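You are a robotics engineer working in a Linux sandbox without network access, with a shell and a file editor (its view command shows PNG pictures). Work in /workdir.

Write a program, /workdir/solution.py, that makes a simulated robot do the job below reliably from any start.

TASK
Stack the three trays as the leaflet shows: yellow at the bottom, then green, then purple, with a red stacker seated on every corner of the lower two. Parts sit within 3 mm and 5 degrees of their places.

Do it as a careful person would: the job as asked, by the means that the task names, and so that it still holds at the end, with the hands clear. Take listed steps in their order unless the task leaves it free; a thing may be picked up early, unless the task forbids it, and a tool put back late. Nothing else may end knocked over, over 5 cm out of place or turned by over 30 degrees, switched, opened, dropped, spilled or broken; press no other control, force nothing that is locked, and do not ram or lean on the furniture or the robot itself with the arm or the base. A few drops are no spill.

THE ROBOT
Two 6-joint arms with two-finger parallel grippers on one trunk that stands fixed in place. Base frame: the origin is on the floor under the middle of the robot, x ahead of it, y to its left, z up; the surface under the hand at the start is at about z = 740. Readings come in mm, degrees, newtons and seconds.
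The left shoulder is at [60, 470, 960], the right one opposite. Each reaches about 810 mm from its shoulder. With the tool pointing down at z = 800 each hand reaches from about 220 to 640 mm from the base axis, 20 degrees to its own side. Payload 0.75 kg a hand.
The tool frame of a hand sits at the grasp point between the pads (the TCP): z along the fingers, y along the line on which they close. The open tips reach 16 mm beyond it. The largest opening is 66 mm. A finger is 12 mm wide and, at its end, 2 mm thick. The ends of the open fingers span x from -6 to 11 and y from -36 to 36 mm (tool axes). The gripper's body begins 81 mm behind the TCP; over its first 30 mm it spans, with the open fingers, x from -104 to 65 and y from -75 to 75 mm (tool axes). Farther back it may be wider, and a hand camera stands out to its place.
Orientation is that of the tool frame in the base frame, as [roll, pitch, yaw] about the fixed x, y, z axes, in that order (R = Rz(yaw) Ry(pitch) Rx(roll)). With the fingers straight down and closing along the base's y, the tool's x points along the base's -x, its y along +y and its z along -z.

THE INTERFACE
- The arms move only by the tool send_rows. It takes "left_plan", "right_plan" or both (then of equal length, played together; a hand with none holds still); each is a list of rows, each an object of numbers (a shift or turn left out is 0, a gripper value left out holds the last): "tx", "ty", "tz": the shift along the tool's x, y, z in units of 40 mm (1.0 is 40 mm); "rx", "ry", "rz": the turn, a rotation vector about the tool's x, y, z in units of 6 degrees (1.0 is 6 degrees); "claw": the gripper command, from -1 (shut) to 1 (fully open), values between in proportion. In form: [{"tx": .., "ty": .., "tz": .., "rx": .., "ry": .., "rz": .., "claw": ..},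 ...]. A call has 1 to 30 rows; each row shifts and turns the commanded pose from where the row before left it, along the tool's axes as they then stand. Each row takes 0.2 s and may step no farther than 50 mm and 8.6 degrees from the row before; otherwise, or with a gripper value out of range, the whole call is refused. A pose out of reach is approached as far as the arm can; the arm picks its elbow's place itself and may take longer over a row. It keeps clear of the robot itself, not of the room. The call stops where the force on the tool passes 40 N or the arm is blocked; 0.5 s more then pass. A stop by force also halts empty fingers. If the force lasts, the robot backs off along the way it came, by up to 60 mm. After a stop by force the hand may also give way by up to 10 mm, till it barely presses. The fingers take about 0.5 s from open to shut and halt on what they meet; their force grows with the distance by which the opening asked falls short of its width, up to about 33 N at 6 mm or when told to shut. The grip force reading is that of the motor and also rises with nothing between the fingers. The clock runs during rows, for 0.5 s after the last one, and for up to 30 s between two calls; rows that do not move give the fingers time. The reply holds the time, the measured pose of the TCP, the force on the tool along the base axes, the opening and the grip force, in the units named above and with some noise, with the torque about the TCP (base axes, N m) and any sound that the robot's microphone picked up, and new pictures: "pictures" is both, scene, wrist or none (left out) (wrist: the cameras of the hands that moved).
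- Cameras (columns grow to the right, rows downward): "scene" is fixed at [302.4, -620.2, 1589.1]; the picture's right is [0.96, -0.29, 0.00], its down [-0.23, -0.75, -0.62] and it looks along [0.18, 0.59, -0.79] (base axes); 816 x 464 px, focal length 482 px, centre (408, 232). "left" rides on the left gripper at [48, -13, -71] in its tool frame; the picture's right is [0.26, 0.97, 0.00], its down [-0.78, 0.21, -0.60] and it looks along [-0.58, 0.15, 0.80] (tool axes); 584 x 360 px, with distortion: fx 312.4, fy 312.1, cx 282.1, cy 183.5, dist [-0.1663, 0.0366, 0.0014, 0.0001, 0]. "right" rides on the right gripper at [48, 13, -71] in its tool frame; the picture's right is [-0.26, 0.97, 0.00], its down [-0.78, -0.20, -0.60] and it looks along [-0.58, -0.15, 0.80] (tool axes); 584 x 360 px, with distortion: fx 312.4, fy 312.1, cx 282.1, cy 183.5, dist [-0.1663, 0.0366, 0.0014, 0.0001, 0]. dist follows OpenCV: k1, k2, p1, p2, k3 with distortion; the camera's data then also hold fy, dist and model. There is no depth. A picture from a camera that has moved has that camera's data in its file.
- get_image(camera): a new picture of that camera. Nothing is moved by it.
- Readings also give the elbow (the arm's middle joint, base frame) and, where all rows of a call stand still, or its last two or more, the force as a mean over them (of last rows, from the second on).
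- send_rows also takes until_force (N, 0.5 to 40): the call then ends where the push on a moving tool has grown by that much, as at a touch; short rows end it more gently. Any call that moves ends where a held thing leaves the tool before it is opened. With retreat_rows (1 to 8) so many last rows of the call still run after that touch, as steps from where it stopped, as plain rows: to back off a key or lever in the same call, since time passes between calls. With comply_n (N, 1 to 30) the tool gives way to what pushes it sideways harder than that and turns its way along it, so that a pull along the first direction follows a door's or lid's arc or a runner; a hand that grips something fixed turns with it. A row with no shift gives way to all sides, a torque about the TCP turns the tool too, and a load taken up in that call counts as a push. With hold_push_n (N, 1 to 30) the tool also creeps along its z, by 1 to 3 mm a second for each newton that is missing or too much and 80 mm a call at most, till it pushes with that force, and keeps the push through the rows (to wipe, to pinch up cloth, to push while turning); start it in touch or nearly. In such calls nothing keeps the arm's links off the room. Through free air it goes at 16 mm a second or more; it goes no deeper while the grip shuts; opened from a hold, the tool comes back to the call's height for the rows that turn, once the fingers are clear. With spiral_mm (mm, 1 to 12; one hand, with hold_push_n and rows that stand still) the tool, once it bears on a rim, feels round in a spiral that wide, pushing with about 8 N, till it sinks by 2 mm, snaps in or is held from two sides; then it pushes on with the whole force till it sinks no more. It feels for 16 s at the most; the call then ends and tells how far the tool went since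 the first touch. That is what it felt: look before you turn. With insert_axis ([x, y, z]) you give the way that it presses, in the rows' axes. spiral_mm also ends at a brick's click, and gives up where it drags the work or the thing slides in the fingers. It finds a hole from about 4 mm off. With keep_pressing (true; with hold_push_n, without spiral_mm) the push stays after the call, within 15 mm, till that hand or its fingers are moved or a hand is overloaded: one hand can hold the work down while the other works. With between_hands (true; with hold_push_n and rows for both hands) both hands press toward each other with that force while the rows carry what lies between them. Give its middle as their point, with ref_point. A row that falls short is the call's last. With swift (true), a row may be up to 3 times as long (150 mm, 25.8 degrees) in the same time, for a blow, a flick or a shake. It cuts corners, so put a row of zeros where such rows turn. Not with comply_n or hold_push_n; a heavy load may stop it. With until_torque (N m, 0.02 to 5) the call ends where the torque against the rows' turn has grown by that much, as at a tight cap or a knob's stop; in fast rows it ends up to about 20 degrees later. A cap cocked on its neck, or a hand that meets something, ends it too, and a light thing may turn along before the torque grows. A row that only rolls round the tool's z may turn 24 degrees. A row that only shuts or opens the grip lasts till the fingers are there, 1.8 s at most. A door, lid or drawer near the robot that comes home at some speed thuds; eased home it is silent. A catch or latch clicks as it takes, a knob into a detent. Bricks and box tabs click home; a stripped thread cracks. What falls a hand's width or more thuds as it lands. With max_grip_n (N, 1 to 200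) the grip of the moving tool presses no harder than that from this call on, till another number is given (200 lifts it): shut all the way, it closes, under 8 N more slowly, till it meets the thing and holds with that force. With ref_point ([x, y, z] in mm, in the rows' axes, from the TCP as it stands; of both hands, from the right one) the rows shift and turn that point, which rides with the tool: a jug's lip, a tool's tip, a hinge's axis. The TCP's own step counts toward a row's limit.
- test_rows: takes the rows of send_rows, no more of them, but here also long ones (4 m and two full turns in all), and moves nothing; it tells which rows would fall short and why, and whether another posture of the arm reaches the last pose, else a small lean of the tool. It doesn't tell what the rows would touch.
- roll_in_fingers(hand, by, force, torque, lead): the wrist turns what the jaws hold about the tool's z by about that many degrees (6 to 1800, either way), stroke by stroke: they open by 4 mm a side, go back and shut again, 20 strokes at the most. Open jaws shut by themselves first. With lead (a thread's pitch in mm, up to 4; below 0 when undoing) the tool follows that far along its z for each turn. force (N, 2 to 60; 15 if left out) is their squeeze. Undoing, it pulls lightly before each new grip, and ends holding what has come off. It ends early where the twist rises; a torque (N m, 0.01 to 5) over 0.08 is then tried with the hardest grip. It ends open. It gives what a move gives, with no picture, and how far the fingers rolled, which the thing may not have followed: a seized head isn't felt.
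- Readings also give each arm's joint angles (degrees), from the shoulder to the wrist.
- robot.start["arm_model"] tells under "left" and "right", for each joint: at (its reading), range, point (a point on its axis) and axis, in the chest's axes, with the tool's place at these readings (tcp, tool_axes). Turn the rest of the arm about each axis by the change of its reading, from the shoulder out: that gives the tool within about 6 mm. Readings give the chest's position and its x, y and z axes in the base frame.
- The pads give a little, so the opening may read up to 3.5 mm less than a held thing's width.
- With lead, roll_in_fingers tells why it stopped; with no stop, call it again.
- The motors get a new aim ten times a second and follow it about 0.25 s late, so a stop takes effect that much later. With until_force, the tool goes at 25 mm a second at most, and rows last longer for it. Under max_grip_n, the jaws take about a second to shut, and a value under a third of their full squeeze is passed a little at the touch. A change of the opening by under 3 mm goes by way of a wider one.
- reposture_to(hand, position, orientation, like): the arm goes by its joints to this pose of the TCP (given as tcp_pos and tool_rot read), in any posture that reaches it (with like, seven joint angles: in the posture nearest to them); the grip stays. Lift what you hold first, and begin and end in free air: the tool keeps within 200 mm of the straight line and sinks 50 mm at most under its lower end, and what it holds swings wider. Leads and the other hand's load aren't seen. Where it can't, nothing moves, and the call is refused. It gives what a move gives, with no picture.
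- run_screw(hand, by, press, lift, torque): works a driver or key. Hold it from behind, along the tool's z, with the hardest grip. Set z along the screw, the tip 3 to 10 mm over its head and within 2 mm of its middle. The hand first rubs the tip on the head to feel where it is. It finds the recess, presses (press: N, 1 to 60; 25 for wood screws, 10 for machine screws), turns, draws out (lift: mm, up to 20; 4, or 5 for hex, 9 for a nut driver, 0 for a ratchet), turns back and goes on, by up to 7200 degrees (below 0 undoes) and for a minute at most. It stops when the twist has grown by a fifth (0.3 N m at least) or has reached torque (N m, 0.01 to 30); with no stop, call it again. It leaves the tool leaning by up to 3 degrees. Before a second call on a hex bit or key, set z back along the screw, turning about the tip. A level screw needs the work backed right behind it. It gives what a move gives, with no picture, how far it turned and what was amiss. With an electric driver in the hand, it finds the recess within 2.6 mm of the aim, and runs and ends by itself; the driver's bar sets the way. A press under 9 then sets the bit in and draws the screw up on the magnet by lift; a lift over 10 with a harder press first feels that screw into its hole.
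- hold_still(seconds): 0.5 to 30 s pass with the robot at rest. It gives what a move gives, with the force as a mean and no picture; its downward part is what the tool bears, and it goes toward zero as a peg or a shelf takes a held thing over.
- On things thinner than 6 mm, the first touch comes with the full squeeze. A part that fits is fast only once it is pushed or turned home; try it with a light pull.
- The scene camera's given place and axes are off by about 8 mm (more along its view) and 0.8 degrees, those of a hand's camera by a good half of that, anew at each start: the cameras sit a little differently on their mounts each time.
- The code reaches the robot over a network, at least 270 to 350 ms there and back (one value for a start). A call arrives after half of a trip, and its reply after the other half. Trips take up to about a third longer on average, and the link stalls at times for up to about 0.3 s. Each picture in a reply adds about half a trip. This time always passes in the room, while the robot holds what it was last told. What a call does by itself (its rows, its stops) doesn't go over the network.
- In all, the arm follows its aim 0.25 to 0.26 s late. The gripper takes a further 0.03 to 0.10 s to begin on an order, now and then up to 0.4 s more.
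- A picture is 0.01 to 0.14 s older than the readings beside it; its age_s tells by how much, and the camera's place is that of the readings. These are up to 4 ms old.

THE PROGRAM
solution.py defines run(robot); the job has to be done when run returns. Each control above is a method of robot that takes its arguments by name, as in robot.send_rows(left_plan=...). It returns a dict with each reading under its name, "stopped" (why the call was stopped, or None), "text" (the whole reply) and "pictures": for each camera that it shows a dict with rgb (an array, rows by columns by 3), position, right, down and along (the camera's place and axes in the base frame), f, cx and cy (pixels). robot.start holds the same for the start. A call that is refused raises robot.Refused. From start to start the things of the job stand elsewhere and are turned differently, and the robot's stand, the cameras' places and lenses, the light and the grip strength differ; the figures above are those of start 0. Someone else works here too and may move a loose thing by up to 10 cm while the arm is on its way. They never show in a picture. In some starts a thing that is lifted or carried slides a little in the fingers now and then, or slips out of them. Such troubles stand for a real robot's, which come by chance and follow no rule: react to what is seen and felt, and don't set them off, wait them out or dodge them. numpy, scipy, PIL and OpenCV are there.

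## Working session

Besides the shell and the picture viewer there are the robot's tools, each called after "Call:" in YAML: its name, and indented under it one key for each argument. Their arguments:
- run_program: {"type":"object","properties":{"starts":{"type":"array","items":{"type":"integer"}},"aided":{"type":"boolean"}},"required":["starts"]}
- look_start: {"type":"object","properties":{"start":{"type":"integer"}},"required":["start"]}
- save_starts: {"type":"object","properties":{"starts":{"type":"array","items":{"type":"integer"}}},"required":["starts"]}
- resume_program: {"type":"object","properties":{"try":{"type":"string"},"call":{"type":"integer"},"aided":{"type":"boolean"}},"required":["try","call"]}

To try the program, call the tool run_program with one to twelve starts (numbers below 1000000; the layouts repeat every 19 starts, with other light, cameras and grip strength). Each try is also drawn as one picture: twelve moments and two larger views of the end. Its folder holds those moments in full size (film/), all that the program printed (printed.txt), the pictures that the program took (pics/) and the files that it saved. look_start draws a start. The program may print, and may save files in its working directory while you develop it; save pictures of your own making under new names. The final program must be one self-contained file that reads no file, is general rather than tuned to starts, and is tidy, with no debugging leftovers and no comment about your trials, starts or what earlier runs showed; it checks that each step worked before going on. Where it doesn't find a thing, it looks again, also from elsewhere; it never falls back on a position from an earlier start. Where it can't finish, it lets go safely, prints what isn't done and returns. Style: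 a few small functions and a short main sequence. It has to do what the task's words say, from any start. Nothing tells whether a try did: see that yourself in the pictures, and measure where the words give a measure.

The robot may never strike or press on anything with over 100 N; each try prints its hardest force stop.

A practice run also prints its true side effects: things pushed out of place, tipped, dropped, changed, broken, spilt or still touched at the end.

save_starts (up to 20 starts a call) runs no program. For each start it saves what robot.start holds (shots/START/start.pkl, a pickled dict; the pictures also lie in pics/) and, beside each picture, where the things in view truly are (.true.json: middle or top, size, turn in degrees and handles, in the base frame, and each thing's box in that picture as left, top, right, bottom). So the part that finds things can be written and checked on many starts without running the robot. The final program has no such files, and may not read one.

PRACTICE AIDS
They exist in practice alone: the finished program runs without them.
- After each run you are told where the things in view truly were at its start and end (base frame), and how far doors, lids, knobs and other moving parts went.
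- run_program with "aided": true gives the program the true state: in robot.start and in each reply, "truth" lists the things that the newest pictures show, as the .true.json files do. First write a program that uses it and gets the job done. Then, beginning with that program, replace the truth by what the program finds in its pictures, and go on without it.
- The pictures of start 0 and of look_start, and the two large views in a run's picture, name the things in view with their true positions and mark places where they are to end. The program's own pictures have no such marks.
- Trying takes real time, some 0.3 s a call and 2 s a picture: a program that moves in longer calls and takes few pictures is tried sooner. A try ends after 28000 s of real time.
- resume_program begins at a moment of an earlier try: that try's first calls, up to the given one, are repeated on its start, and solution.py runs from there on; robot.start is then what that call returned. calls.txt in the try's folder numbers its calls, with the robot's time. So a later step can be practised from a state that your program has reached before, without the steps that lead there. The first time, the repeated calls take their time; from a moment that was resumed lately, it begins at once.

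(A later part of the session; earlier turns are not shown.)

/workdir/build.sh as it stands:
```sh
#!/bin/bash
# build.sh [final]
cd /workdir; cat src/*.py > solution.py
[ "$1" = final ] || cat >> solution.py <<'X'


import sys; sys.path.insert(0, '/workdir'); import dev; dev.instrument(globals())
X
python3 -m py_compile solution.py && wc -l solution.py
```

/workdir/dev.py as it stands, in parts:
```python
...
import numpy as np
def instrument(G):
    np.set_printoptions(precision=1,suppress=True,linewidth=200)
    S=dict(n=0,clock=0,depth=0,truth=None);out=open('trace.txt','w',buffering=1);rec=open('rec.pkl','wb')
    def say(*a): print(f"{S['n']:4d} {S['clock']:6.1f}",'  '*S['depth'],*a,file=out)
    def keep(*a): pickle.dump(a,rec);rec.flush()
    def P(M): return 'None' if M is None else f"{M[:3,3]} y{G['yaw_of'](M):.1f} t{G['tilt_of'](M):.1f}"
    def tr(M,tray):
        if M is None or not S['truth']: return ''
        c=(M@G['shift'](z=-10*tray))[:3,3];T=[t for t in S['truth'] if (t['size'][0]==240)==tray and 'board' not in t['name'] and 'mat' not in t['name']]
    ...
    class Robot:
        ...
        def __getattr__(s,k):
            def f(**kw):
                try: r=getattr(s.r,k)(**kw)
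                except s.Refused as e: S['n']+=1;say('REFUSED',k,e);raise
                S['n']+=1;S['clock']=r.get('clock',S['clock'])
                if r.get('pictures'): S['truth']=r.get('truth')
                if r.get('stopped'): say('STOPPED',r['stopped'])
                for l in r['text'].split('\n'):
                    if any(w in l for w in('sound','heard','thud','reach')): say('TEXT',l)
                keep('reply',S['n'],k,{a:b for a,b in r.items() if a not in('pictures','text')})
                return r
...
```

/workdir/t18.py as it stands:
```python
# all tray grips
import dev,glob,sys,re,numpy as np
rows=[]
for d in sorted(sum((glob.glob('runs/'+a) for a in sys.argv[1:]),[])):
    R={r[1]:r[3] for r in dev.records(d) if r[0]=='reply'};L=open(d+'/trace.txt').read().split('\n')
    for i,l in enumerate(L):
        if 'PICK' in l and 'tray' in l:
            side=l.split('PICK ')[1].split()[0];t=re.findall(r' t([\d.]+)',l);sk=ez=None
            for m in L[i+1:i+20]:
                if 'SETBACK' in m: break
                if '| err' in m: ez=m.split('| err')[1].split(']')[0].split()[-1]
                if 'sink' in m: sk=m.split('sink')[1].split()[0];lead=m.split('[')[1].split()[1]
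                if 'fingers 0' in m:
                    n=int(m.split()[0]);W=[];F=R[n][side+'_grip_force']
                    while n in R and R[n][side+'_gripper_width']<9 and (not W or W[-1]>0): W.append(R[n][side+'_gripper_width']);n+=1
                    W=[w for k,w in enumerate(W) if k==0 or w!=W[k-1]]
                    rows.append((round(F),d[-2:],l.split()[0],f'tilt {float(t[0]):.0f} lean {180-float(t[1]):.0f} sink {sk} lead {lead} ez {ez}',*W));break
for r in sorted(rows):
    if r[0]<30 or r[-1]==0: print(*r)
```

Call:
run_program:
  starts: [209,210,211,212,213,214,215,216,217,218]

```text
start 209: the program ran to its end; ended at 837 s after 425 calls; force stops 0; side effects: none; picture: runs/030_start209/film.png
truly, at the start (base frame, mm): egg tray middle [539.0, -68.0, 755.0], turned -166.0 degrees; pea soup tray middle [614.0, 280.0, 765.0], turned -99.0 degrees; berry puree tray middle [440.0, 308.0, 765.0], turned -99.0 degrees; corner stacker middle [356.0, -290.0, 761.0], turned -38.0 degrees; corner stacker middle [518.0, -349.0, 776.0], turned 131.0 degrees; corner stacker middle [460.0, -403.0, 776.0], turned 78.0 degrees; corner stacker middle [538.0, -280.0, 776.0], turned -163.0 degrees; corner stacker middle [581.0, -418.0, 776.0], turned 107.0 degrees; corner stacker middle [607.0, -259.0, 776.0], turned -73.0 degrees; corner stacker middle [648.0, -307.0, 776.0], turned -49.0 degrees; corner stacker middle [668.0, -386.0, 776.0], turned -119.0 degrees; green mat middle [568.0, -23.0, 742.0], turned -92.0 degrees; stacker board middle [560.0, -349.0, 747.0], turned -73.0 degrees; tray board middle [527.0, 294.0, 747.0], turned -99.0 degrees
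truly, at the end (base frame, mm): egg tray middle [520.0, -4.0, 755.0], turned -91.0 degrees; pea soup tray middle [519.0, -4.0, 799.0], turned -91.0 degrees; berry puree tray middle [519.0, -4.0, 843.0], turned -91.0 degrees; corner stacker middle [458.0, 104.0, 777.0], turned -91.0 degrees; corner stacker middle [455.0, -111.0, 777.0], turned -1.0 degrees; corner stacker middle [580.0, -112.0, 821.0], turned 89.0 degrees; corner stacker middle [584.0, 102.0, 777.0], turned 179.0 degrees; corner stacker middle [458.0, 104.0, 821.0], turned -91.0 degrees; corner stacker middle [454.0, -111.0, 821.0], turned -1.0 degrees; corner stacker middle [583.0, 102.0, 821.0], turned 179.0 degrees; tray board middle [527.0, 294.0, 747.0], turned -99.0 degrees; stacker board middle [560.0, -349.0, 747.0], turned -73.0 degrees; green mat middle [568.0, -23.0, 742.0], turned -92.0 degrees
Setback: the stacker is not where it should be
The trays are stacked.

start 210: the program ran to its end; ended at 694 s after 365 calls; force stops 0; side effects: none; picture: runs/030_start210/film.png
truly, at the start (base frame, mm): egg tray middle [481.0, -74.0, 755.0], turned -180.0 degrees; pea soup tray middle [523.0, 316.0, 765.0], turned -93.0 degrees; berry puree tray middle [347.0, 325.0, 765.0], turned -93.0 degrees; corner stacker middle [336.0, -215.0, 776.0], turned -95.0 degrees; corner stacker middle [347.0, -310.0, 776.0], turned -169.0 degrees; corner stacker middle [281.0, -375.0, 776.0], turned -152.0 degrees; corner stacker middle [425.0, -264.0, 776.0], turned 73.0 degrees; corner stacker middle [432.0, -362.0, 776.0], turned 62.0 degrees; corner stacker middle [583.0, -190.0, 761.0], turned 127.0 degrees; corner stacker middle [499.0, -344.0, 776.0], turned 52.0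 degrees; corner stacker middle [498.0, -443.0, 761.0], turned -45.0 degrees; green mat middle [479.0, -15.0, 742.0], turned -90.0 degrees; stacker board middle [402.0, -294.0, 747.0], turned -95.0 degrees; tray board middle [435.0, 321.0, 747.0], turned -93.0 degrees; stacking leaflet middle [769.0, 19.0, 873.0], turned -99.0 degrees
truly, at the end (base frame, mm): egg tray middle [469.0, 2.0, 755.0], turned 90.0 degrees; pea soup tray middle [468.0, 2.0, 799.0], turned -90.0 degrees; berry puree tray middle [468.0, 2.0, 843.0], turned 91.0 degrees; corner stacker middle [530.0, -105.0, 821.0], turned 91.0 degrees; corner stacker middle [406.0, -106.0, 777.0], turned 0.0 degrees; corner stacker middle [531.0, -105.0, 777.0], turned 90.0 degrees; corner stacker middle [405.0, 109.0, 777.0], turned -90.0 degrees; corner stacker middle [531.0, 110.0, 777.0], turned -180.0 degrees; corner stacker middle [404.0, 109.0, 821.0], turned -90.0 degrees; corner stacker middle [529.0, 110.0, 821.0], turned -180.0 degrees; corner stacker middle [406.0, -106.0, 821.0], turned 0.0 degrees; stacker board middle [401.0, -294.0, 747.0], turned -95.0 degrees; tray board middle [435.0, 321.0, 747.0], turned -93.0 degrees; green mat middle [479.0, -15.0, 742.0], turned -90.0 degrees
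The trays are stacked.

start 211: the program ran to its end; ended at 713 s after 385 calls; force stops 0; side effects: none; picture: runs/030_start211/film.png
truly, at the start (base frame, mm): egg tray middle [497.0, -47.0, 755.0], turned 106.0 degrees; pea soup tray middle [553.0, 239.0, 765.0], turned -85.0 degrees; berry puree tray middle [364.0, 331.0, 765.0], turned -93.0 degrees; corner stacker middle [424.0, -220.0, 776.0], turned -143.0 degrees; corner stacker middle [414.0, -325.0, 776.0], turned 0.0 degrees; corner stacker middle [312.0, -361.0, 761.0], turned -106.0 degrees; corner stacker middle [478.0, -292.0, 776.0], turned -47.0 degrees; corner stacker middle [449.0, -480.0, 761.0], turned 126.0 degrees; corner stacker middle [645.0, -250.0, 757.0], turned 106.0 degrees; corner stacker middle [585.0, -320.0, 776.0], turned 160.0 degrees; corner stacker middle [515.0, -366.0, 776.0], turned -141.0 degrees; stacker board middle [486.0, -325.0, 747.0], turned -90.0 degrees; green mat middle [536.0, -35.0, 742.0], turned -90.0 degrees; tray board middle [478.0, 261.0, 747.0], turned -95.0 degrees
truly, at the end (base frame, mm): egg tray middle [500.0, -29.0, 755.0], turned 90.0 degrees; pea soup tray middle [499.0, -28.0, 799.0], turned -90.0 degrees; berry puree tray middle [499.0, -29.0, 843.0], turned 90.0 degrees; corner stacker middle [563.0, -136.0, 777.0], turned 90.0 degrees; corner stacker middle [562.0, 79.0, 777.0], turned -180.0 degrees; corner stacker middle [437.0, 79.0, 777.0], turned -90.0 degrees; corner stacker middle [437.0, -137.0, 777.0], turned 0.0 degrees; corner stacker middle [437.0, -136.0, 821.0], turned 0.0 degrees; corner stacker middle [436.0, 79.0, 821.0], turned -90.0 degrees; corner stacker middle [561.0, 79.0, 821.0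], turned -180.0 degrees; corner stacker middle [562.0, -136.0, 821.0], turned 90.0 degrees; stacker board middle [486.0, -325.0, 747.0], turned -90.0 degrees; tray board middle [478.0, 261.0, 747.0], turned -95.0 degrees; green mat middle [536.0, -35.0, 742.0], turned -90.0 degrees
The trays are stacked.

start 212: the program ran to its end; ended at 771 s after 417 calls; force stops 0; side effects: none; picture: runs/030_start212/film.png
truly, at the start (base frame, mm): egg tray middle [514.0, 77.0, 755.0], turned -178.0 degrees; pea soup tray middle [580.0, 367.0, 765.0], turned -92.0 degrees; berry puree tray middle [404.0, 396.0, 765.0], turned 86.0 degrees; corner stacker middle [341.0, -101.0, 761.0], turned 123.0 degrees; corner stacker middle [333.0, -269.0, 776.0], turned 84.0 degrees; corner stacker middle [395.0, -304.0, 776.0], turned -174.0 degrees; corner stacker middle [417.0, -170.0, 776.0], turned -91.0 degrees; corner stacker middle [447.0, -326.0, 776.0], turned 88.0 degrees; corner stacker middle [474.0, -144.0, 776.0], turned 10.0 degrees; corner stacker middle [472.0, -231.0, 776.0], turned 103.0 degrees; corner stacker middle [614.0, -276.0, 757.0], turned -165.0 degrees; green mat middle [513.0, 38.0, 742.0], turned -97.0 degrees; stacker board middle [449.0, -254.0, 747.0], turned -92.0 degrees; tray board middle [492.0, 370.0, 747.0], turned -92.0 degrees
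truly, at the end (base frame, mm): egg tray middle [482.0, 14.0, 755.0], turned -95.0 degrees; pea soup tray middle [483.0, 14.0, 799.0], turned -96.0 degrees; berry puree tray middle [484.0, 13.0, 843.0], turned 84.0 degrees; corner stacker middle [555.0, 115.0, 777.0], turned 175.0 degrees; corner stacker middle [555.0, 115.0, 821.0], turned 174.0 degrees; corner stacker middle [535.0, -99.0, 821.0], turned 84.0 degrees; corner stacker middle [410.0, -87.0, 821.0], turned -6.0 degrees; corner stacker middle [430.0, 127.0, 777.0], turned -95.0 degrees; corner stacker middle [410.0, -87.0, 777.0], turned -6.0 degrees; corner stacker middle [431.0, 127.0, 821.0], turned -96.0 degrees; stacker board middle [449.0, -254.0, 747.0], turned -92.0 degrees; tray board middle [492.0, 370.0, 747.0], turned -92.0 degrees; green mat middle [513.0, 38.0, 742.0], turned -97.0 degrees
Setback: the stacker is not where it should be
The trays are stacked.

start 213: the program ran to its end; ended at 4752 s after 2507 calls; force stops 0; side effects: none; picture: runs/030_start213/film.png
truly, at the start (base frame, mm): egg tray middle [524.0, -35.0, 755.0], turned 164.0 degrees; pea soup tray middle [570.0, 268.0, 765.0], turned -91.0 degrees; berry puree tray middle [394.0, 270.0, 765.0], turned -91.0 degrees; corner stacker middle [460.0, -197.0, 767.0], turned -152.0 degrees; corner stacker middle [411.0, -352.0, 776.0], turned -20.0 degrees; corner stacker middle [317.0, -412.0, 761.0], turned 98.0 degrees; corner stacker middle [497.0, -278.0, 776.0], turned -175.0 degrees; corner stacker middle [525.0, -407.0, 776.0], turned 94.0 degrees; corner stacker middle [590.0, -178.0, 760.0], turned 161.0 degrees; corner stacker middle [595.0, -333.0, 776.0], turned -176.0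 degrees; corner stacker middle [571.0, -500.0, 757.0], turned 137.0 degrees; green mat middle [548.0, -18.0, 742.0], turned -89.0 degrees; tray board middle [482.0, 269.0, 747.0], turned -91.0 degrees; stacker board middle [521.0, -335.0, 747.0], turned -86.0 degrees
truly, at the end (base frame, mm): egg tray middle [505.0, 3.0, 755.0], turned 92.0 degrees; pea soup tray middle [417.0, 174.0, 799.0], turned -124.0 degrees; berry puree tray middle [391.0, 274.0, 765.0], turned -89.0 degrees; corner stacker middle [460.0, -197.0, 767.0], turned -152.0 degrees; corner stacker middle [570.0, -102.0, 777.0], turned 92.0 degrees; corner stacker middle [317.0, -412.0, 761.0], turned 98.0 degrees; corner stacker middle [446.0, -106.0, 777.0], turned 2.0 degrees; corner stacker middle [564.0, 111.0, 777.0], turned -178.0 degrees; corner stacker middle [590.0, -178.0, 760.0], turned 160.0 degrees; corner stacker middle [436.0, 111.0, 781.0], turned -90.0 degrees; corner stacker middle [571.0, -500.0, 757.0], turned 137.0 degrees; stacker board middle [521.0, -335.0, 747.0], turned -86.0 degrees; tray board middle [484.0, 275.0, 747.0], turned -90.0 degrees
Setback: the yellow tray is not held fast
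Setback: the yellow tray is not held fast
Setback: the yellow tray is not held fast
Setback: the yellow tray is not held fast
Setback: the yellow tray is not held fast
Setback: the yellow tray is not held fast
Setback: the yellow tray is not held fast
Setback: the yellow tray is not held fast
Setback: the yellow tray is not held fast
Setback: the yellow tray is not held fast
Setback: the yellow tray is not held fast
Setback: the yellow tray is not held fast
Setback: the yellow tray is not held fast
Setback: the yellow tray is not held fast
Setback: the yellow tray is not held fast
Setback: the yellow tray is not held fast
Setback: the yellow tray is not held fast
Setback: the yellow tray is not held fast
Setback: the yellow tray is not held fast
Setback: the yellow tray is not held fast
Setback: stopped in row 17 (right hand): the held thing left the tool; the commanded pose is now the measured one
Setback: the yellow tray is not held fast
Setback: the yellow tray is not held fast
Setback: the yellow tray is not held fast
Setback: the yellow tray is not held fast
Setback: the yellow tray is not held fast
Setback: the yellow tray is not held fast
Setback: the green tray is not held fast
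Setback: the green tray is not held fast
Setback: the green tray is not held fast
Setback: the green tray is not held fast
Setback: the green tray is not held fast
Setback: the green tray is not held fast
Setback: the green tray is not held fast
Setback: the green tray is not held fast
Setback: the green tray is not held fast
Setback: the green tray is not held fast
Setback: the green tray is not held fast
Setback: stopped in row 1 (left hand): the held thing left the tool; the commanded pose is now the measured one
Setback: stopped in row 22 (left hand): the held thing left the tool; the commanded pose is now the measured one
Setback: the purple tray is nowhere to be seen
Setback: the purple tray is nowhere to be seen
Not in place: the green tray, 4 stackers on the green tray, the purple tray

start 214: the program ran to its end; ended at 707 s after 360 calls; force stops 0; side effects: none; picture: runs/030_start214/film.png
truly, at the start (base frame, mm): egg tray middle [470.0, 39.0, 755.0], turned -85.0 degrees; pea soup tray middle [518.0, 387.0, 765.0], turned -83.0 degrees; berry puree tray middle [343.0, 367.0, 765.0], turned -83.0 degrees; corner stacker middle [345.0, -107.0, 757.0], turned -10.0 degrees; corner stacker middle [348.0, -267.0, 776.0], turned 2.0 degrees; corner stacker middle [325.0, -354.0, 776.0], turned 77.0 degrees; corner stacker middle [417.0, -248.0, 776.0], turned -79.0 degrees; corner stacker middle [423.0, -337.0, 776.0], turned 92.0 degrees; corner stacker middle [562.0, -197.0, 761.0], turned -58.0 degrees; corner stacker middle [522.0, -300.0, 776.0], turned -80.0 degrees; corner stacker middle [525.0, -364.0, 776.0], turned -144.0 degrees; stacker board middle [420.0, -265.0, 747.0], turned -88.0 degrees; green mat middle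 [470.0, 39.0, 742.0], turned -85.0 degrees
truly, at the end (base frame, mm): egg tray middle [463.0, 13.0, 755.0], turned -86.0 degrees; pea soup tray middle [462.0, 13.0, 799.0], turned -86.0 degrees; berry puree tray middle [462.0, 14.0, 843.0], turned -86.0 degrees; corner stacker middle [392.0, 116.0, 821.0], turned -86.0 degrees; corner stacker middle [517.0, 125.0, 821.0], turned -176.0 degrees; corner stacker middle [407.0, -98.0, 777.0], turned 4.0 degrees; corner stacker middle [531.0, -90.0, 777.0], turned 94.0 degrees; corner stacker middle [518.0, 125.0, 777.0], turned -176.0 degrees; corner stacker middle [407.0, -98.0, 821.0], turned 3.0 degrees; corner stacker middle [393.0, 117.0, 777.0], turned -86.0 degrees; corner stacker middle [531.0, -90.0, 821.0], turned 94.0 degrees; stacker board middle [420.0, -265.0, 747.0], turned -88.0 degrees; tray board middle [431.0, 377.0, 747.0], turned -83.0 degrees; green mat middle [470.0, 39.0, 742.0], turned -85.0 degrees; stacking leaflet middle [754.0, 103.0, 873.0], turned -82.0 degrees
The trays are stacked.

start 215: the program ran to its end; ended at 740 s after 387 calls; force stops 0; side effects: none; picture: runs/030_start215/film.png
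truly, at the start (base frame, mm): egg tray middle [501.0, -82.0, 755.0], turned 15.0 degrees; pea soup tray middle [554.0, 250.0, 765.0], turned -91.0 degrees; berry puree tray middle [362.0, 217.0, 765.0], turned 78.0 degrees; corner stacker middle [300.0, -304.0, 757.0], turned -13.0 degrees; corner stacker middle [400.0, -336.0, 776.0], turned 3.0 degrees; corner stacker middle [415.0, -495.0, 761.0], turned -179.0 degrees; corner stacker middle [469.0, -280.0, 776.0], turned -61.0 degrees; corner stacker middle [473.0, -353.0, 776.0], turned 113.0 degrees; corner stacker middle [625.0, -235.0, 757.0], turned -134.0 degrees; corner stacker middle [544.0, -328.0, 776.0], turned 3.0 degrees; corner stacker middle [616.0, -395.0, 769.0], turned 56.0 degrees; green mat middle [511.0, -45.0, 742.0], turned -86.0 degrees; stacker board middle [472.0, -331.0, 747.0], turned -87.0 degrees; tray board middle [466.0, 252.0, 747.0], turned -91.0 degrees
truly, at the end (base frame, mm): egg tray middle [501.0, -48.0, 755.0], turned -86.0 degrees; pea soup tray middle [500.0, -49.0, 799.0], turned -86.0 degrees; berry puree tray middle [499.0, -49.0, 843.0], turned -86.0 degrees; corner stacker middle [431.0, 54.0, 821.0], turned -86.0 degrees; corner stacker middle [445.0, -160.0, 777.0], turned 4.0 degrees; corner stacker middle [432.0, 55.0, 777.0], turned -87.0 degrees; corner stacker middle [444.0, -160.0, 821.0], turned 4.0 degrees; corner stacker middle [557.0, 63.0, 777.0], turned -176.0 degrees; corner stacker middle [555.0, 62.0, 821.0], turned -176.0 degrees; stacker board middle [472.0, -331.0, 747.0], turned -87.0 degrees; tray board middle [466.0, 252.0, 747.0], turned -91.0 degrees; green mat middle [512.0, -44.0, 742.0], turned -86.0 degrees
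The trays are stacked.

start 216: the program ran to its end; ended at 912 s after 469 calls; force stops 0; side effects: none; picture: runs/030_start216/film.png
truly, at the start (base frame, mm): egg tray middle [472.0, -96.0, 755.0], turned 171.0 degrees; pea soup tray middle [568.0, 298.0, 765.0], turned -85.0 degrees; berry puree tray middle [384.0, 355.0, 765.0], turned 100.0 degrees; corner stacker middle [414.0, -253.0, 776.0], turned -90.0 degrees; corner stacker middle [414.0, -318.0, 776.0], turned 99.0 degrees; corner stacker middle [461.0, -479.0, 761.0], turned -103.0 degrees; corner stacker middle [489.0, -225.0, 776.0], turned -176.0 degrees; corner stacker middle [486.0, -397.0, 776.0], turned 90.0 degrees; corner stacker middle [576.0, -230.0, 776.0], turned -128.0 degrees; corner stacker middle [561.0, -306.0, 776.0], turned 85.0 degrees; corner stacker middle [664.0, -363.0, 761.0], turned -108.0 degrees; stacker board middle [486.0, -325.0, 747.0], turned -90.0 degrees; green mat middle [509.0, -42.0, 742.0], turned -98.0 degrees; tray board middle [481.0, 290.0, 747.0], turned -85.0 degrees
truly, at the end (base frame, mm): egg tray middle [488.0, -18.0, 755.0], turned 86.0 degrees; pea soup tray middle [487.0, -18.0, 799.0], turned 87.0 degrees; berry puree tray middle [487.0, -19.0, 843.0], turned -93.0 degrees; corner stacker middle [543.0, -129.0, 821.0], turned 87.0 degrees; corner stacker middle [419.0, -122.0, 821.0], turned -3.0 degrees; corner stacker middle [431.0, 92.0, 821.0], turned -93.0 degrees; corner stacker middle [419.0, -121.0, 777.0], turned -4.0 degrees; corner stacker middle [556.0, 85.0, 821.0], turned 177.0 degrees; corner stacker middle [557.0, 86.0, 777.0], turned 177.0 degrees; corner stacker middle [432.0, 93.0,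 777.0], turned -93.0 degrees; stacker board middle [486.0, -325.0, 747.0], turned -90.0 degrees; tray board middle [481.0, 290.0, 747.0], turned -85.0 degrees; green mat middle [509.0, -42.0, 742.0], turned -98.0 degrees
Setback: the stacker is not where it should be
Setback: stopped in row 11 (left hand): the held thing left the tool; the commanded pose is now the measured one
The trays are stacked.

start 217: the program ran to its end; ended at 697 s after 377 calls; force stops 0; side effects: none; picture: runs/030_start217/film.png
truly, at the start (base frame, mm): egg tray middle [461.0, 36.0, 755.0], turned -88.0 degrees; pea soup tray middle [567.0, 397.0, 765.0], turned 150.0 degrees; berry puree tray middle [338.0, 334.0, 765.0], turned -90.0 degrees; corner stacker middle [383.0, -208.0, 776.0], turned -159.0 degrees; corner stacker middle [408.0, -290.0, 776.0], turned 125.0 degrees; corner stacker middle [386.0, -436.0, 761.0], turned 78.0 degrees; corner stacker middle [455.0, -188.0, 776.0], turned -3.0 degrees; corner stacker middle [436.0, -347.0, 776.0], turned 90.0 degrees; corner stacker middle [539.0, -122.0, 760.0], turned -26.0 degrees; corner stacker middle [582.0, -238.0, 761.0], turned 166.0 degrees; corner stacker middle [536.0, -305.0, 776.0], turned 117.0 degrees; stacker board middle [436.0, -275.0, 747.0], turned -90.0 degrees; green mat middle [461.0, 36.0, 742.0], turned -88.0 degrees; tray board middle [426.0, 334.0, 747.0], turned -90.0 degrees
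truly, at the end (base frame, mm): egg tray middle [457.0, 38.0, 755.0], turned -88.0 degrees; pea soup tray middle [457.0, 39.0, 799.0], turned 92.0 degrees; berry puree tray middle [457.0, 39.0, 843.0], turned 92.0 degrees; corner stacker middle [391.0, 144.0, 777.0], turned -88.0 degrees; corner stacker middle [398.0, -71.0, 777.0], turned 2.0 degrees; corner stacker middle [390.0, 144.0, 821.0], turned -88.0 degrees; corner stacker middle [523.0, -67.0, 777.0], turned 92.0 degrees; corner stacker middle [515.0, 149.0, 821.0], turned -178.0 degrees; corner stacker middle [516.0, 148.0, 777.0], turned -178.0 degrees; corner stacker middle [398.0, -71.0, 821.0], turned 3.0 degrees; corner stacker middle [523.0, -65.0, 821.0], turned 92.0 degrees; tray board middle [426.0, 334.0, 747.0], turned -90.0 degrees; stacker board middle [436.0, -275.0, 747.0], turned -90.0 degrees; green mat middle [460.0, 36.0, 742.0], turned -88.0 degrees
The trays are stacked.

start 218: the program ran to its end; ended at 693 s after 376 calls; force stops 0; side effects: none; picture: runs/030_start218/film.png
truly, at the start (base frame, mm): egg tray middle [525.0, 54.0, 755.0], turned 73.0 degrees; pea soup tray middle [652.0, 418.0, 764.0], turned -1.0 degrees; berry puree tray middle [376.0, 416.0, 765.0], turned 84.0 degrees; corner stacker middle [340.0, -140.0, 761.0], turned 135.0 degrees; corner stacker middle [342.0, -222.0, 761.0], turned 55.0 degrees; corner stacker middle [429.0, -301.0, 776.0], turned 5.0 degrees; corner stacker middle [512.0, -159.0, 776.0], turned 174.0 degrees; corner stacker middle [511.0, -247.0, 776.0], turned 12.0 degrees; corner stacker middle [561.0, -145.0, 776.0], turned -11.0 degrees; corner stacker middle [575.0, -239.0, 776.0], turned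 -6.0 degrees; corner stacker middle [568.0, -310.0, 776.0], turned -96.0 degrees; stacker board middle [504.0, -231.0, 747.0], turned -96.0 degrees; green mat middle [534.0, 66.0, 742.0], turned -96.0 degrees
truly, at the end (base frame, mm): egg tray middle [502.0, 43.0, 755.0], turned 86.0 degrees; pea soup tray middle [501.0, 44.0, 799.0], turned -94.0 degrees; berry puree tray middle [502.0, 44.0, 843.0], turned -94.0 degrees; corner stacker middle [446.0, 155.0, 821.0], turned -94.0 degrees; corner stacker middle [557.0, -68.0, 777.0], turned 86.0 degrees; corner stacker middle [446.0, 155.0, 777.0], turned -94.0 degrees; corner stacker middle [432.0, -59.0, 821.0], turned -4.0 degrees; corner stacker middle [556.0, -67.0, 821.0], turned 86.0 degrees; corner stacker middle [432.0, -60.0, 777.0], turned -4.0 degrees; tray board middle [478.0, 394.0, 747.0], turned -94.0 degrees; stacker board middle [504.0, -231.0, 747.0], turned -96.0 degrees; green mat middle [534.0, 66.0, 742.0], turned -96.0 degrees
The trays are stacked.
```

View /workdir/runs/030_start213/film.png

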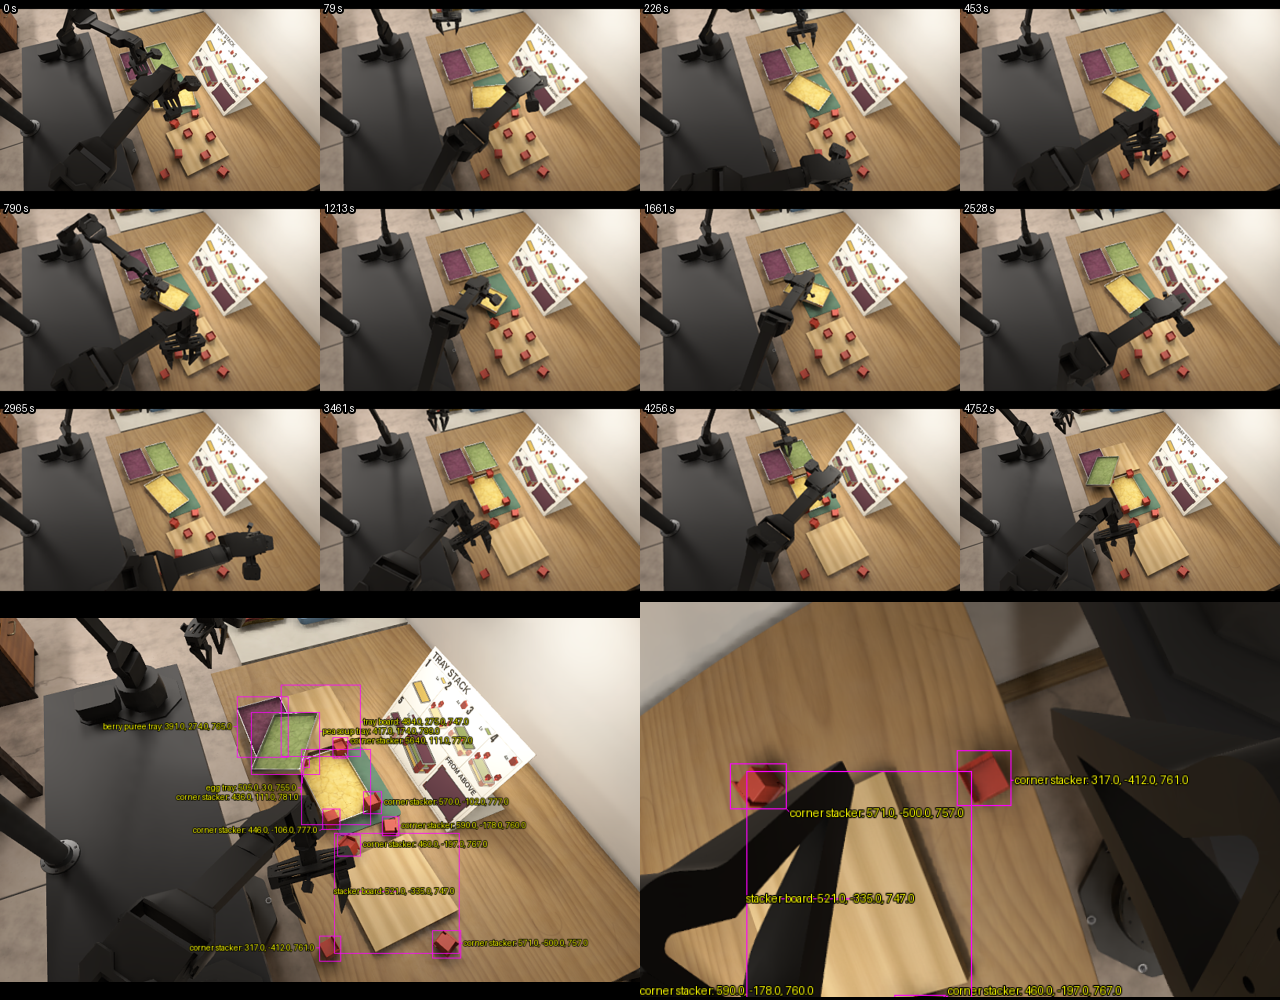

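```bash
cd /workdir; ls runs/030_start213 ; sed -n 60,110p runs/030_start213/calls.txt | cut -c1-260; python3 t18.py '029*' '024*' '022*' '021*' | cut -c1-150
```

```text
calls.txt
film
film.png
pics
printed.txt
solution.py
60 116.8 s send_rows
61 117.9 s send_rows
62 119.9 s send_rows
63 121.0 s send_rows
64 123.3 s send_rows
65 124.3 s send_rows
66 145.0 s send_rows
67 147.1 s send_rows
68 148.1 s send_rows
69 150.0 s send_rows
70 151.1 s send_rows
71 152.7 s send_rows
72 154.2 s send_rows
73 155.7 s send_rows
74 157.0 s send_rows
75 159.5 s send_rows
76 160.6 s send_rows
77 161.6 s reposture_to
78 162.7 s send_rows
79 163.8 s reposture_to
80 165.7 s send_rows
81 170.9 s send_rows
82 172.6 s send_rows
83 174.0 s send_rows
84 175.5 s send_rows
85 177.2 s send_rows
86 179.2 s send_rows
87 180.3 s send_rows
88 182.4 s send_rows
89 184.4 s send_rows
90 185.5 s send_rows
91 188.2 s send_rows
92 189.2 s send_rows
93 191.9 s send_rows
94 192.9 s send_rows
95 195.2 s send_rows
96 196.3 s send_rows
97 198.5 s send_rows
98 199.6 s send_rows
99 201.6 s send_rows
100 202.7 s send_rows
101 204.8 s send_rows
102 205.9 s send_rows
103 208.0 s send_rows
104 209.1 s send_rows
105 211.2 s send_rows
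106 212.2 s send_rows
107 214.6 s send_rows
108 215.7 s send_rows
109 217.8 s send_rows
110 218.9 s send_rows
22 30 114 tilt 0 lean 40 sink 3.7 lead 0.2 ez -0.4 2.8 3.0 2.8
22 30 115 tilt 0 lean 24 sink 3.4 lead 0.2 ez -0.1 2.8 3.0 2.8
22 30 131 tilt 0 lean 32 sink 3.9 lead 0.4 ez 0.1 2.8 3.0 2.8
22 30 260 tilt 0 lean 16 sink 1.7 lead 0.4 ez -0.6 2.8 3.2 0.0
22 30 313 tilt 1 lean 17 sink 2.9 lead 0.7 ez -1.5 2.8 3.0 3.2 3.0
22 30 313 tilt 12 lean 12 sink 0.0 lead -0.3 ez -1. 3.0 2.8 3.0 2.8
22 30 365 tilt 0 lean 16 sink 1.4 lead 0. ez -0.5 2.8 3.0 3.2 3.5 3.2 3.5 3.7 3.5
22 30 428 tilt 0 lean 16 sink 1.0 lead -0.4 ez -0. 2.8 3.2 3.7 3.9 3.7
22 30 475 tilt 2 lean 24 sink 0.3 lead -0.2 ez 1. 2.8 3.0 3.2 3.0
22 30 586 tilt 1 lean 24 sink 1.7 lead 0.3 ez 0. 2.8 3.0 3.2 3.0
22 30 64 tilt 0 lean 40 sink 2.8 lead 0.2 ez -0.5 2.8 3.0 0.0
22 30 64 tilt 0 lean 40 sink 3.2 lead 0.1 ez -0.7 2.8 0.0
24 19 197 tilt 0 lean 16 sink 4.2 lead 0.8 ez 1.7 2.8 3.0 2.8
24 19 332 tilt 0 lean 16 sink 4.5 lead 1.4 ez 0.6 2.8 3.0 2.8
24 19 67 tilt 0 lean 32 sink 3.7 lead 0.1 ez 0.6 2.8 3.0 2.8
24 22 188 tilt 1 lean 1 sink 1.9 lead 0.6 ez 0.4 2.7
24 22 338 tilt 1 lean 8 sink 2.0 lead 1.2 ez 0.6 2.8 2.7 2.8
24 22 66 tilt 1 lean 1 sink 2.7 lead 0.5 ez 0.1 2.7
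25 26 187 tilt 0 lean 8 sink 0.8 lead -0. ez 1. 2.8
25 26 376 tilt 1 lean 8 sink -0.1 lead 0. ez 1.3 2.8
25 35 807 tilt 0 lean 8 sink 3.1 lead 0.8 ez 1. 2.8
26 25 149 tilt 9 lean 14 sink 0.2 lead -3.3 ez 1.4 2.6 2.9 2.6 2.9
26 25 169 tilt 7 lean 7 sink 3.2 lead 0.4 ez 0.1 2.6 2.9 2.6
26 25 190 tilt 7 lean 7 sink 3.9 lead 0.2 ez 0.4 2.6
26 25 195 tilt 0 lean 24 sink 2.4 lead 0.5 ez 0.7 2.6 2.9
26 25 311 tilt 1 lean 16 sink 1.8 lead 0.5 ez 1.2 2.6 2.9 0.0
26 25 352 tilt 1 lean 23 sink 1.8 lead 0.6 ez 0.2 2.6 2.9
26 25 366 tilt 11 lean 11 sink 2.0 lead 0.4 ez 0.4 2.6
26 25 418 tilt 0 lean 16 sink 2.6 lead 0.4 ez 0.3 2.6 2.9 0.0
26 25 472 tilt 8 lean 8 sink -1.0 lead -0.4 ez 0.5 2.9 2.6
26 25 525 tilt 1 lean 16 sink 1.4 lead -0.1 ez 1.2 2.6 2.9
26 25 64 tilt 0 lean 0 sink 2.3 lead 0.4 ez -0.1 2.6 2.9 2.6
26 25 66 tilt 0 lean 0 sink 1.7 lead 0.4 ez -0.1 2.6
26 25 701 tilt 0 lean 16 sink 2.2 lead 0.7 ez 0.5 2.6 2.9
26 26 72 tilt 0 lean 0 sink 2.9 lead 0.7 ez 0.2 2.8
26 34 238 tilt 0 lean 8 sink -1.5 lead -0.3 ez 2. 2.7 0.0
26 34 251 tilt 1 lean 16 sink 0.8 lead -0.2 ez 1.2 2.7 2.9 3.0 3.1 3.0
26 34 290 tilt 1 lean 15 sink 0.5 lead 0. ez 0.5 2.7 2.9
26 34 510 tilt 0 lean 16 sink -0.2 lead 0.2 ez 1.1 2.7 2.9 3.1 3.8 4.3 5.2 4.3
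26 34 554 tilt 0 lean 16 sink -0.7 lead -0.2 ez 1.8 2.7 2.9
26 34 63 tilt 0 lean 16 sink 2.5 lead 0.1 ez -0.1 2.7 2.9 2.7
26 34 63 tilt 0 lean 8 sink 1.2 lead -0.2 ez 0.4 2.7 2.9 2.7
26 35 1090 tilt 0 lean 8 sink 3.2 lead 1.1 ez 0.3 2.8 0.0
26 35 1141 tilt 0 lean 8 sink 3.4 lead 0.9 ez -0.3 2.8 3.8 3.7 5.0 4.9 3.8 3.7 3.6 3.5 2.9 4.1 4.2 0.0
26 35 119 tilt 0 lean 16 sink 2.5 lead -0.1 ez 1.5 2.8
26 35 207 tilt 0 lean 8 sink 2.9 lead 0.7 ez 0.8 2.8 0.0
26 35 262 tilt 0 lean 8 sink 2.8 lead 0.6 ez 1. 2.8
26 35 263 tilt 19 lean 21 sink -0.1 lead -0.6 ez 1.2 3.1 2.8 3.6 2.8
26 35 362 tilt 0 lean 24 sink 4.3 lead 0.4 ez 0.5 2.8 3.7 3.5 4.2 4.7 4.9 4.0 3.8
26 35 436 tilt 0 lean 8 sink 2.5 lead 0.7 ez -0.1 2.8 4.4 5.5 3.6 2.8
26 35 494 tilt 0 lean 8 sink 2.6 lead 1. ez 0.6 2.8
26 35 526 tilt 4 lean 9 sink -1.2 lead -0.1 ez 8.4 2.6 2.8 0.0
26 35 578 tilt 3 lean 9 sink 3.6 lead 0.7 ez 0.1 2.8 3.4 3.5 3.6 3.7 3.8 4.2 2.8
26 35 65 tilt 0 lean 16 sink 2.6 lead 0. ez 1.4 2.8 0.0
26 35 65 tilt 0 lean 16 sink 3.6 lead 0.1 ez 1.2 2.8
26 35 690 tilt 0 lean 8 sink 2.7 lead 0.5 ez 1. 2.8 3.5 4.3 0.0
26 35 755 tilt 4 lean 9 sink 2.4 lead 0.4 ez 1.2 2.8
27 25 85 tilt 8 lean 13 sink 0.8 lead -0.1 ez 0.8 2.9 2.6 2.9 2.6 2.9
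28 20 182 tilt 0 lean 0 sink 1.9 lead 0.5 ez 0.1 2.5 2.7
28 20 334 tilt 0 lean 8 sink 3.2 lead 1. ez -0.7 2.7
28 20 64 tilt 0 lean 0 sink 2.2 lead 0.4 ez 0.1 2.7
28 53 254 tilt 0 lean 16 sink 3.0 lead 0.7 ez -0.5 2.8
28 53 408 tilt 0 lean 16 sink 2.9 lead 1.1 ez -0.7 2.8
28 53 69 tilt 1 lean 8 sink 1.2 lead -0.4 ez 0.6 2.8
33 40 122 tilt 0 lean 0 sink 2.8 lead 0.7 ez 0.1 2.6 0.0
33 40 176 tilt 4 lean 4 sink 2.4 lead 0.4 ez 0.6 2.6 0.0
33 40 477 tilt 0 lean 8 sink 0.9 lead 0.4 ez 1.1 2.6 0.0
33 40 586 tilt 0 lean 8 sink 0.6 lead 0.1 ez 1.3 2.6 0.0
33 40 70 tilt 0 lean 0 sink 1.9 lead 0.4 ez 0. 2.6 0.0
33 62 197 tilt 0 lean 8 sink 0.6 lead 0. ez 1.7 2.7 0.0
```

```bash
cd /workdir; python3 - <<'E'
s=open('/workdir/dev.py').read()
if 'LIMIT' not in s:
    s=s.replace("""                try: r=getattr(s.r,k)(**kw)
""","""                if S['n']>LIMIT: raise RuntimeError('call limit')
                try: r=getattr(s.r,k)(**kw)
""").replace("def instrument(G):","LIMIT=int(open('/workdir/limit.txt').read())\ndef instrument(G):")
    open('/workdir/dev.py','w').write(s)
E
echo 90 > limit.txt; ls runs/030_start213/film; ls
```

```text
00_0s.png
01_79s.png
02_226s.png
03_453s.png
04_790s.png
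05_1213s.png
06_1661s.png
07_2528s.png
08_2965s.png
09_3461s.png
10_4256s.png
11_4752s.png
__pycache__
base.py
bench.txt
build.sh
c1.py
c2.py
c3.py
cal.pkl
dev.py
e1.py
e2.py
ed.py
final_030.py
ins.py
kin.py
limit.txt
mg.py
mont.py
off.py
pics
plot.py
rg.py
rg2.py
runs
sb.sh
shots
show.py
solution.py
src
src_020
src_021
src_022
src_029
src_030
start0
strips.py
t1.py
t10.py
t11.py
t12.py
t13.py
t14.py
t15.py
t16.py
t17.py
t18.py
t19.py
t2.py
t20.py
t21.py
t22.py
t23.py
t24.py
t25.py
t26.py
t27.py
t28.py
t3.py
t3b.py
t4.py
t5.py
t6.py
t7.py
t8.py
t9.py
tr.sh
v
vis.py
x_grip.py
```

```bash
cd /workdir
./build.sh; cat x_grip.py
```

```text
1560 solution.py

def run(robot):
    import sys,os;sys.path.insert(0,'/workdir');import dev
    cv2.setNumThreads(1);np.set_printoptions(precision=1,suppress=True)
    st=os.getcwd().split('start')[-1];cell=Cell(robot)
    for r in dev.records('/workdir/runs/022_start'+st):
        if r[0]=='view': getattr(cell,r[2]['side']).errors=r[2]['errors']
    x,y={'30':(431,276),'35':(436,307)}[st];arm=cell.left;out=open('out.txt','w',buffering=1)
    def rel():
        r=arm.send([{"tz":0}],pictures="wrist");v=View(arm,r['pictures']['left']);t=[t for t in r['truth'] if 'berry' in t['name']][0]
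        f=fit_tray(v,arm.held,(14,8,5,4),(4,4,4,10,10,3));p=inv(f.pose)@arm.pose@[2.5,0,16,1]
        return f"[w{arm.width} d{-p[2]:.1f} t{t['tilt']}]"
    for lean,flip,presses in [(0,0,(.2,.5)),(16,0,(.2,.5)),(-16,0,(.2,.5)),(16,0,(.5,1.5)),(-16,0,(.5,1.5)),(8,0,(.5,1.5)),(-8,0,(.5,1.5)),(0,0,(.5,1.5))]:
        o=[lean,presses]
        try:
            P=spot_tray([look(cell,(x,y,BOARD_Z),330,arm)],'purple',TRAY_LEANS).pose;P=facing(P,turn(2,90))
            th=Thing('purple tray',TRAY,P)
            gs=[shift(y=RIM[1])@turn(2,f)@shift(z=abs(lean)/12-10)@pinch(lean,0) for f in(0,180)]
            g=min(gs,key=lambda g:abs(posture(arm,P@g)[5]-60));tool=P@g
            go_to(cell,arm,tool@shift(z=-65),posture(arm,tool),opening=66)
            P=seen_pose(arm.view(),th,P,LYING_DOUBT);tool=P@g
            arm.line(tool@shift(z=-25),opening=12);arm.settle(tool@shift(z=-25),ROUGH);arm.line(tool,10);arm.settle(tool,ROUGH,2)
            arm.sink(tool[2,3]-(3 if presses[0]<.3 else 12),presses=presses);o.append(f'dz{arm.pose[2,3]-tool[2,3]:.1f} lead{(arm.aim-arm.joints)[1]:.1f}')
            arm.fingers(0);arm.load,arm.grip=th,inv(g);o.append(rel())
            arm.line(shift(z=25)@P,5);o.append(rel())
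            robot.hold_still(seconds=8);o.append(rel())
            for pace in(10,28):
                arm.line(shift(z=85)@P,pace);arm.line(shift(z=25)@P,pace);o.append(rel())
            arm.line(shift(z=3)@P,8);let_go(arm,12)
        except Setback as e:
            o.append(str(e)[:60]);arm.send([{"tz":0}]);cell.right.anchor();let_go(arm,12)
        print(*o,file=out)
```

Call:
run_program:
  starts: [213]
  aided: true

```text
start 213: the program ran to its end; ended at 179 s after 91 calls; force stops 0; side effects: st tray0 is still touched; picture: runs/031_start213/film.png
truly, at the start (base frame, mm): egg tray middle [524.0, -35.0, 755.0], turned 164.0 degrees; pea soup tray middle [570.0, 268.0, 765.0], turned -91.0 degrees; berry puree tray middle [394.0, 270.0, 765.0], turned -91.0 degrees; corner stacker middle [460.0, -197.0, 767.0], turned -152.0 degrees; corner stacker middle [411.0, -352.0, 776.0], turned -20.0 degrees; corner stacker middle [317.0, -412.0, 761.0], turned 98.0 degrees; corner stacker middle [497.0, -278.0, 776.0], turned -175.0 degrees; corner stacker middle [525.0, -407.0, 776.0], turned 94.0 degrees; corner stacker middle [590.0, -178.0, 760.0], turned 161.0 degrees; corner stacker middle [595.0, -333.0, 776.0], turned -176.0 degrees; corner stacker middle [571.0, -500.0, 757.0], turned 137.0 degrees; green mat middle [548.0, -18.0, 742.0], turned -89.0 degrees; tray board middle [482.0, 269.0, 747.0], turned -91.0 degrees; stacker board middle [521.0, -335.0, 747.0], turned -86.0 degrees
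truly, at the end (base frame, mm): egg tray middle [509.0, 0.0, 755.0], turned 124.0 degrees; pea soup tray middle [571.0, 271.0, 765.0], turned -90.0 degrees; berry puree tray middle [395.0, 272.0, 765.0], turned -90.0 degrees; corner stacker middle [460.0, -197.0, 767.0], turned -152.0 degrees; corner stacker middle [411.0, -352.0, 776.0], turned -20.0 degrees; corner stacker middle [317.0, -412.0, 761.0], turned 98.0 degrees; corner stacker middle [497.0, -278.0, 776.0], turned -175.0 degrees; corner stacker middle [525.0, -407.0, 776.0], turned 94.0 degrees; corner stacker middle [590.0, -178.0, 760.0], turned 161.0 degrees; corner stacker middle [595.0, -333.0, 776.0], turned -176.0 degrees; corner stacker middle [571.0, -500.0, 757.0], turned 137.0 degrees; green mat middle [548.0, -18.0, 742.0], turned -89.0 degrees; stacker board middle [521.0, -335.0, 747.0], turned -86.0 degrees; tray board middle [483.0, 272.0, 747.0], turned -90.0 degrees; stacking leaflet middle [821.0, -35.0, 873.0], turned -88.0 degrees
Setback: the yellow tray is not held fast
EXC RuntimeError('call limit')
t 178.9 calls 91
```

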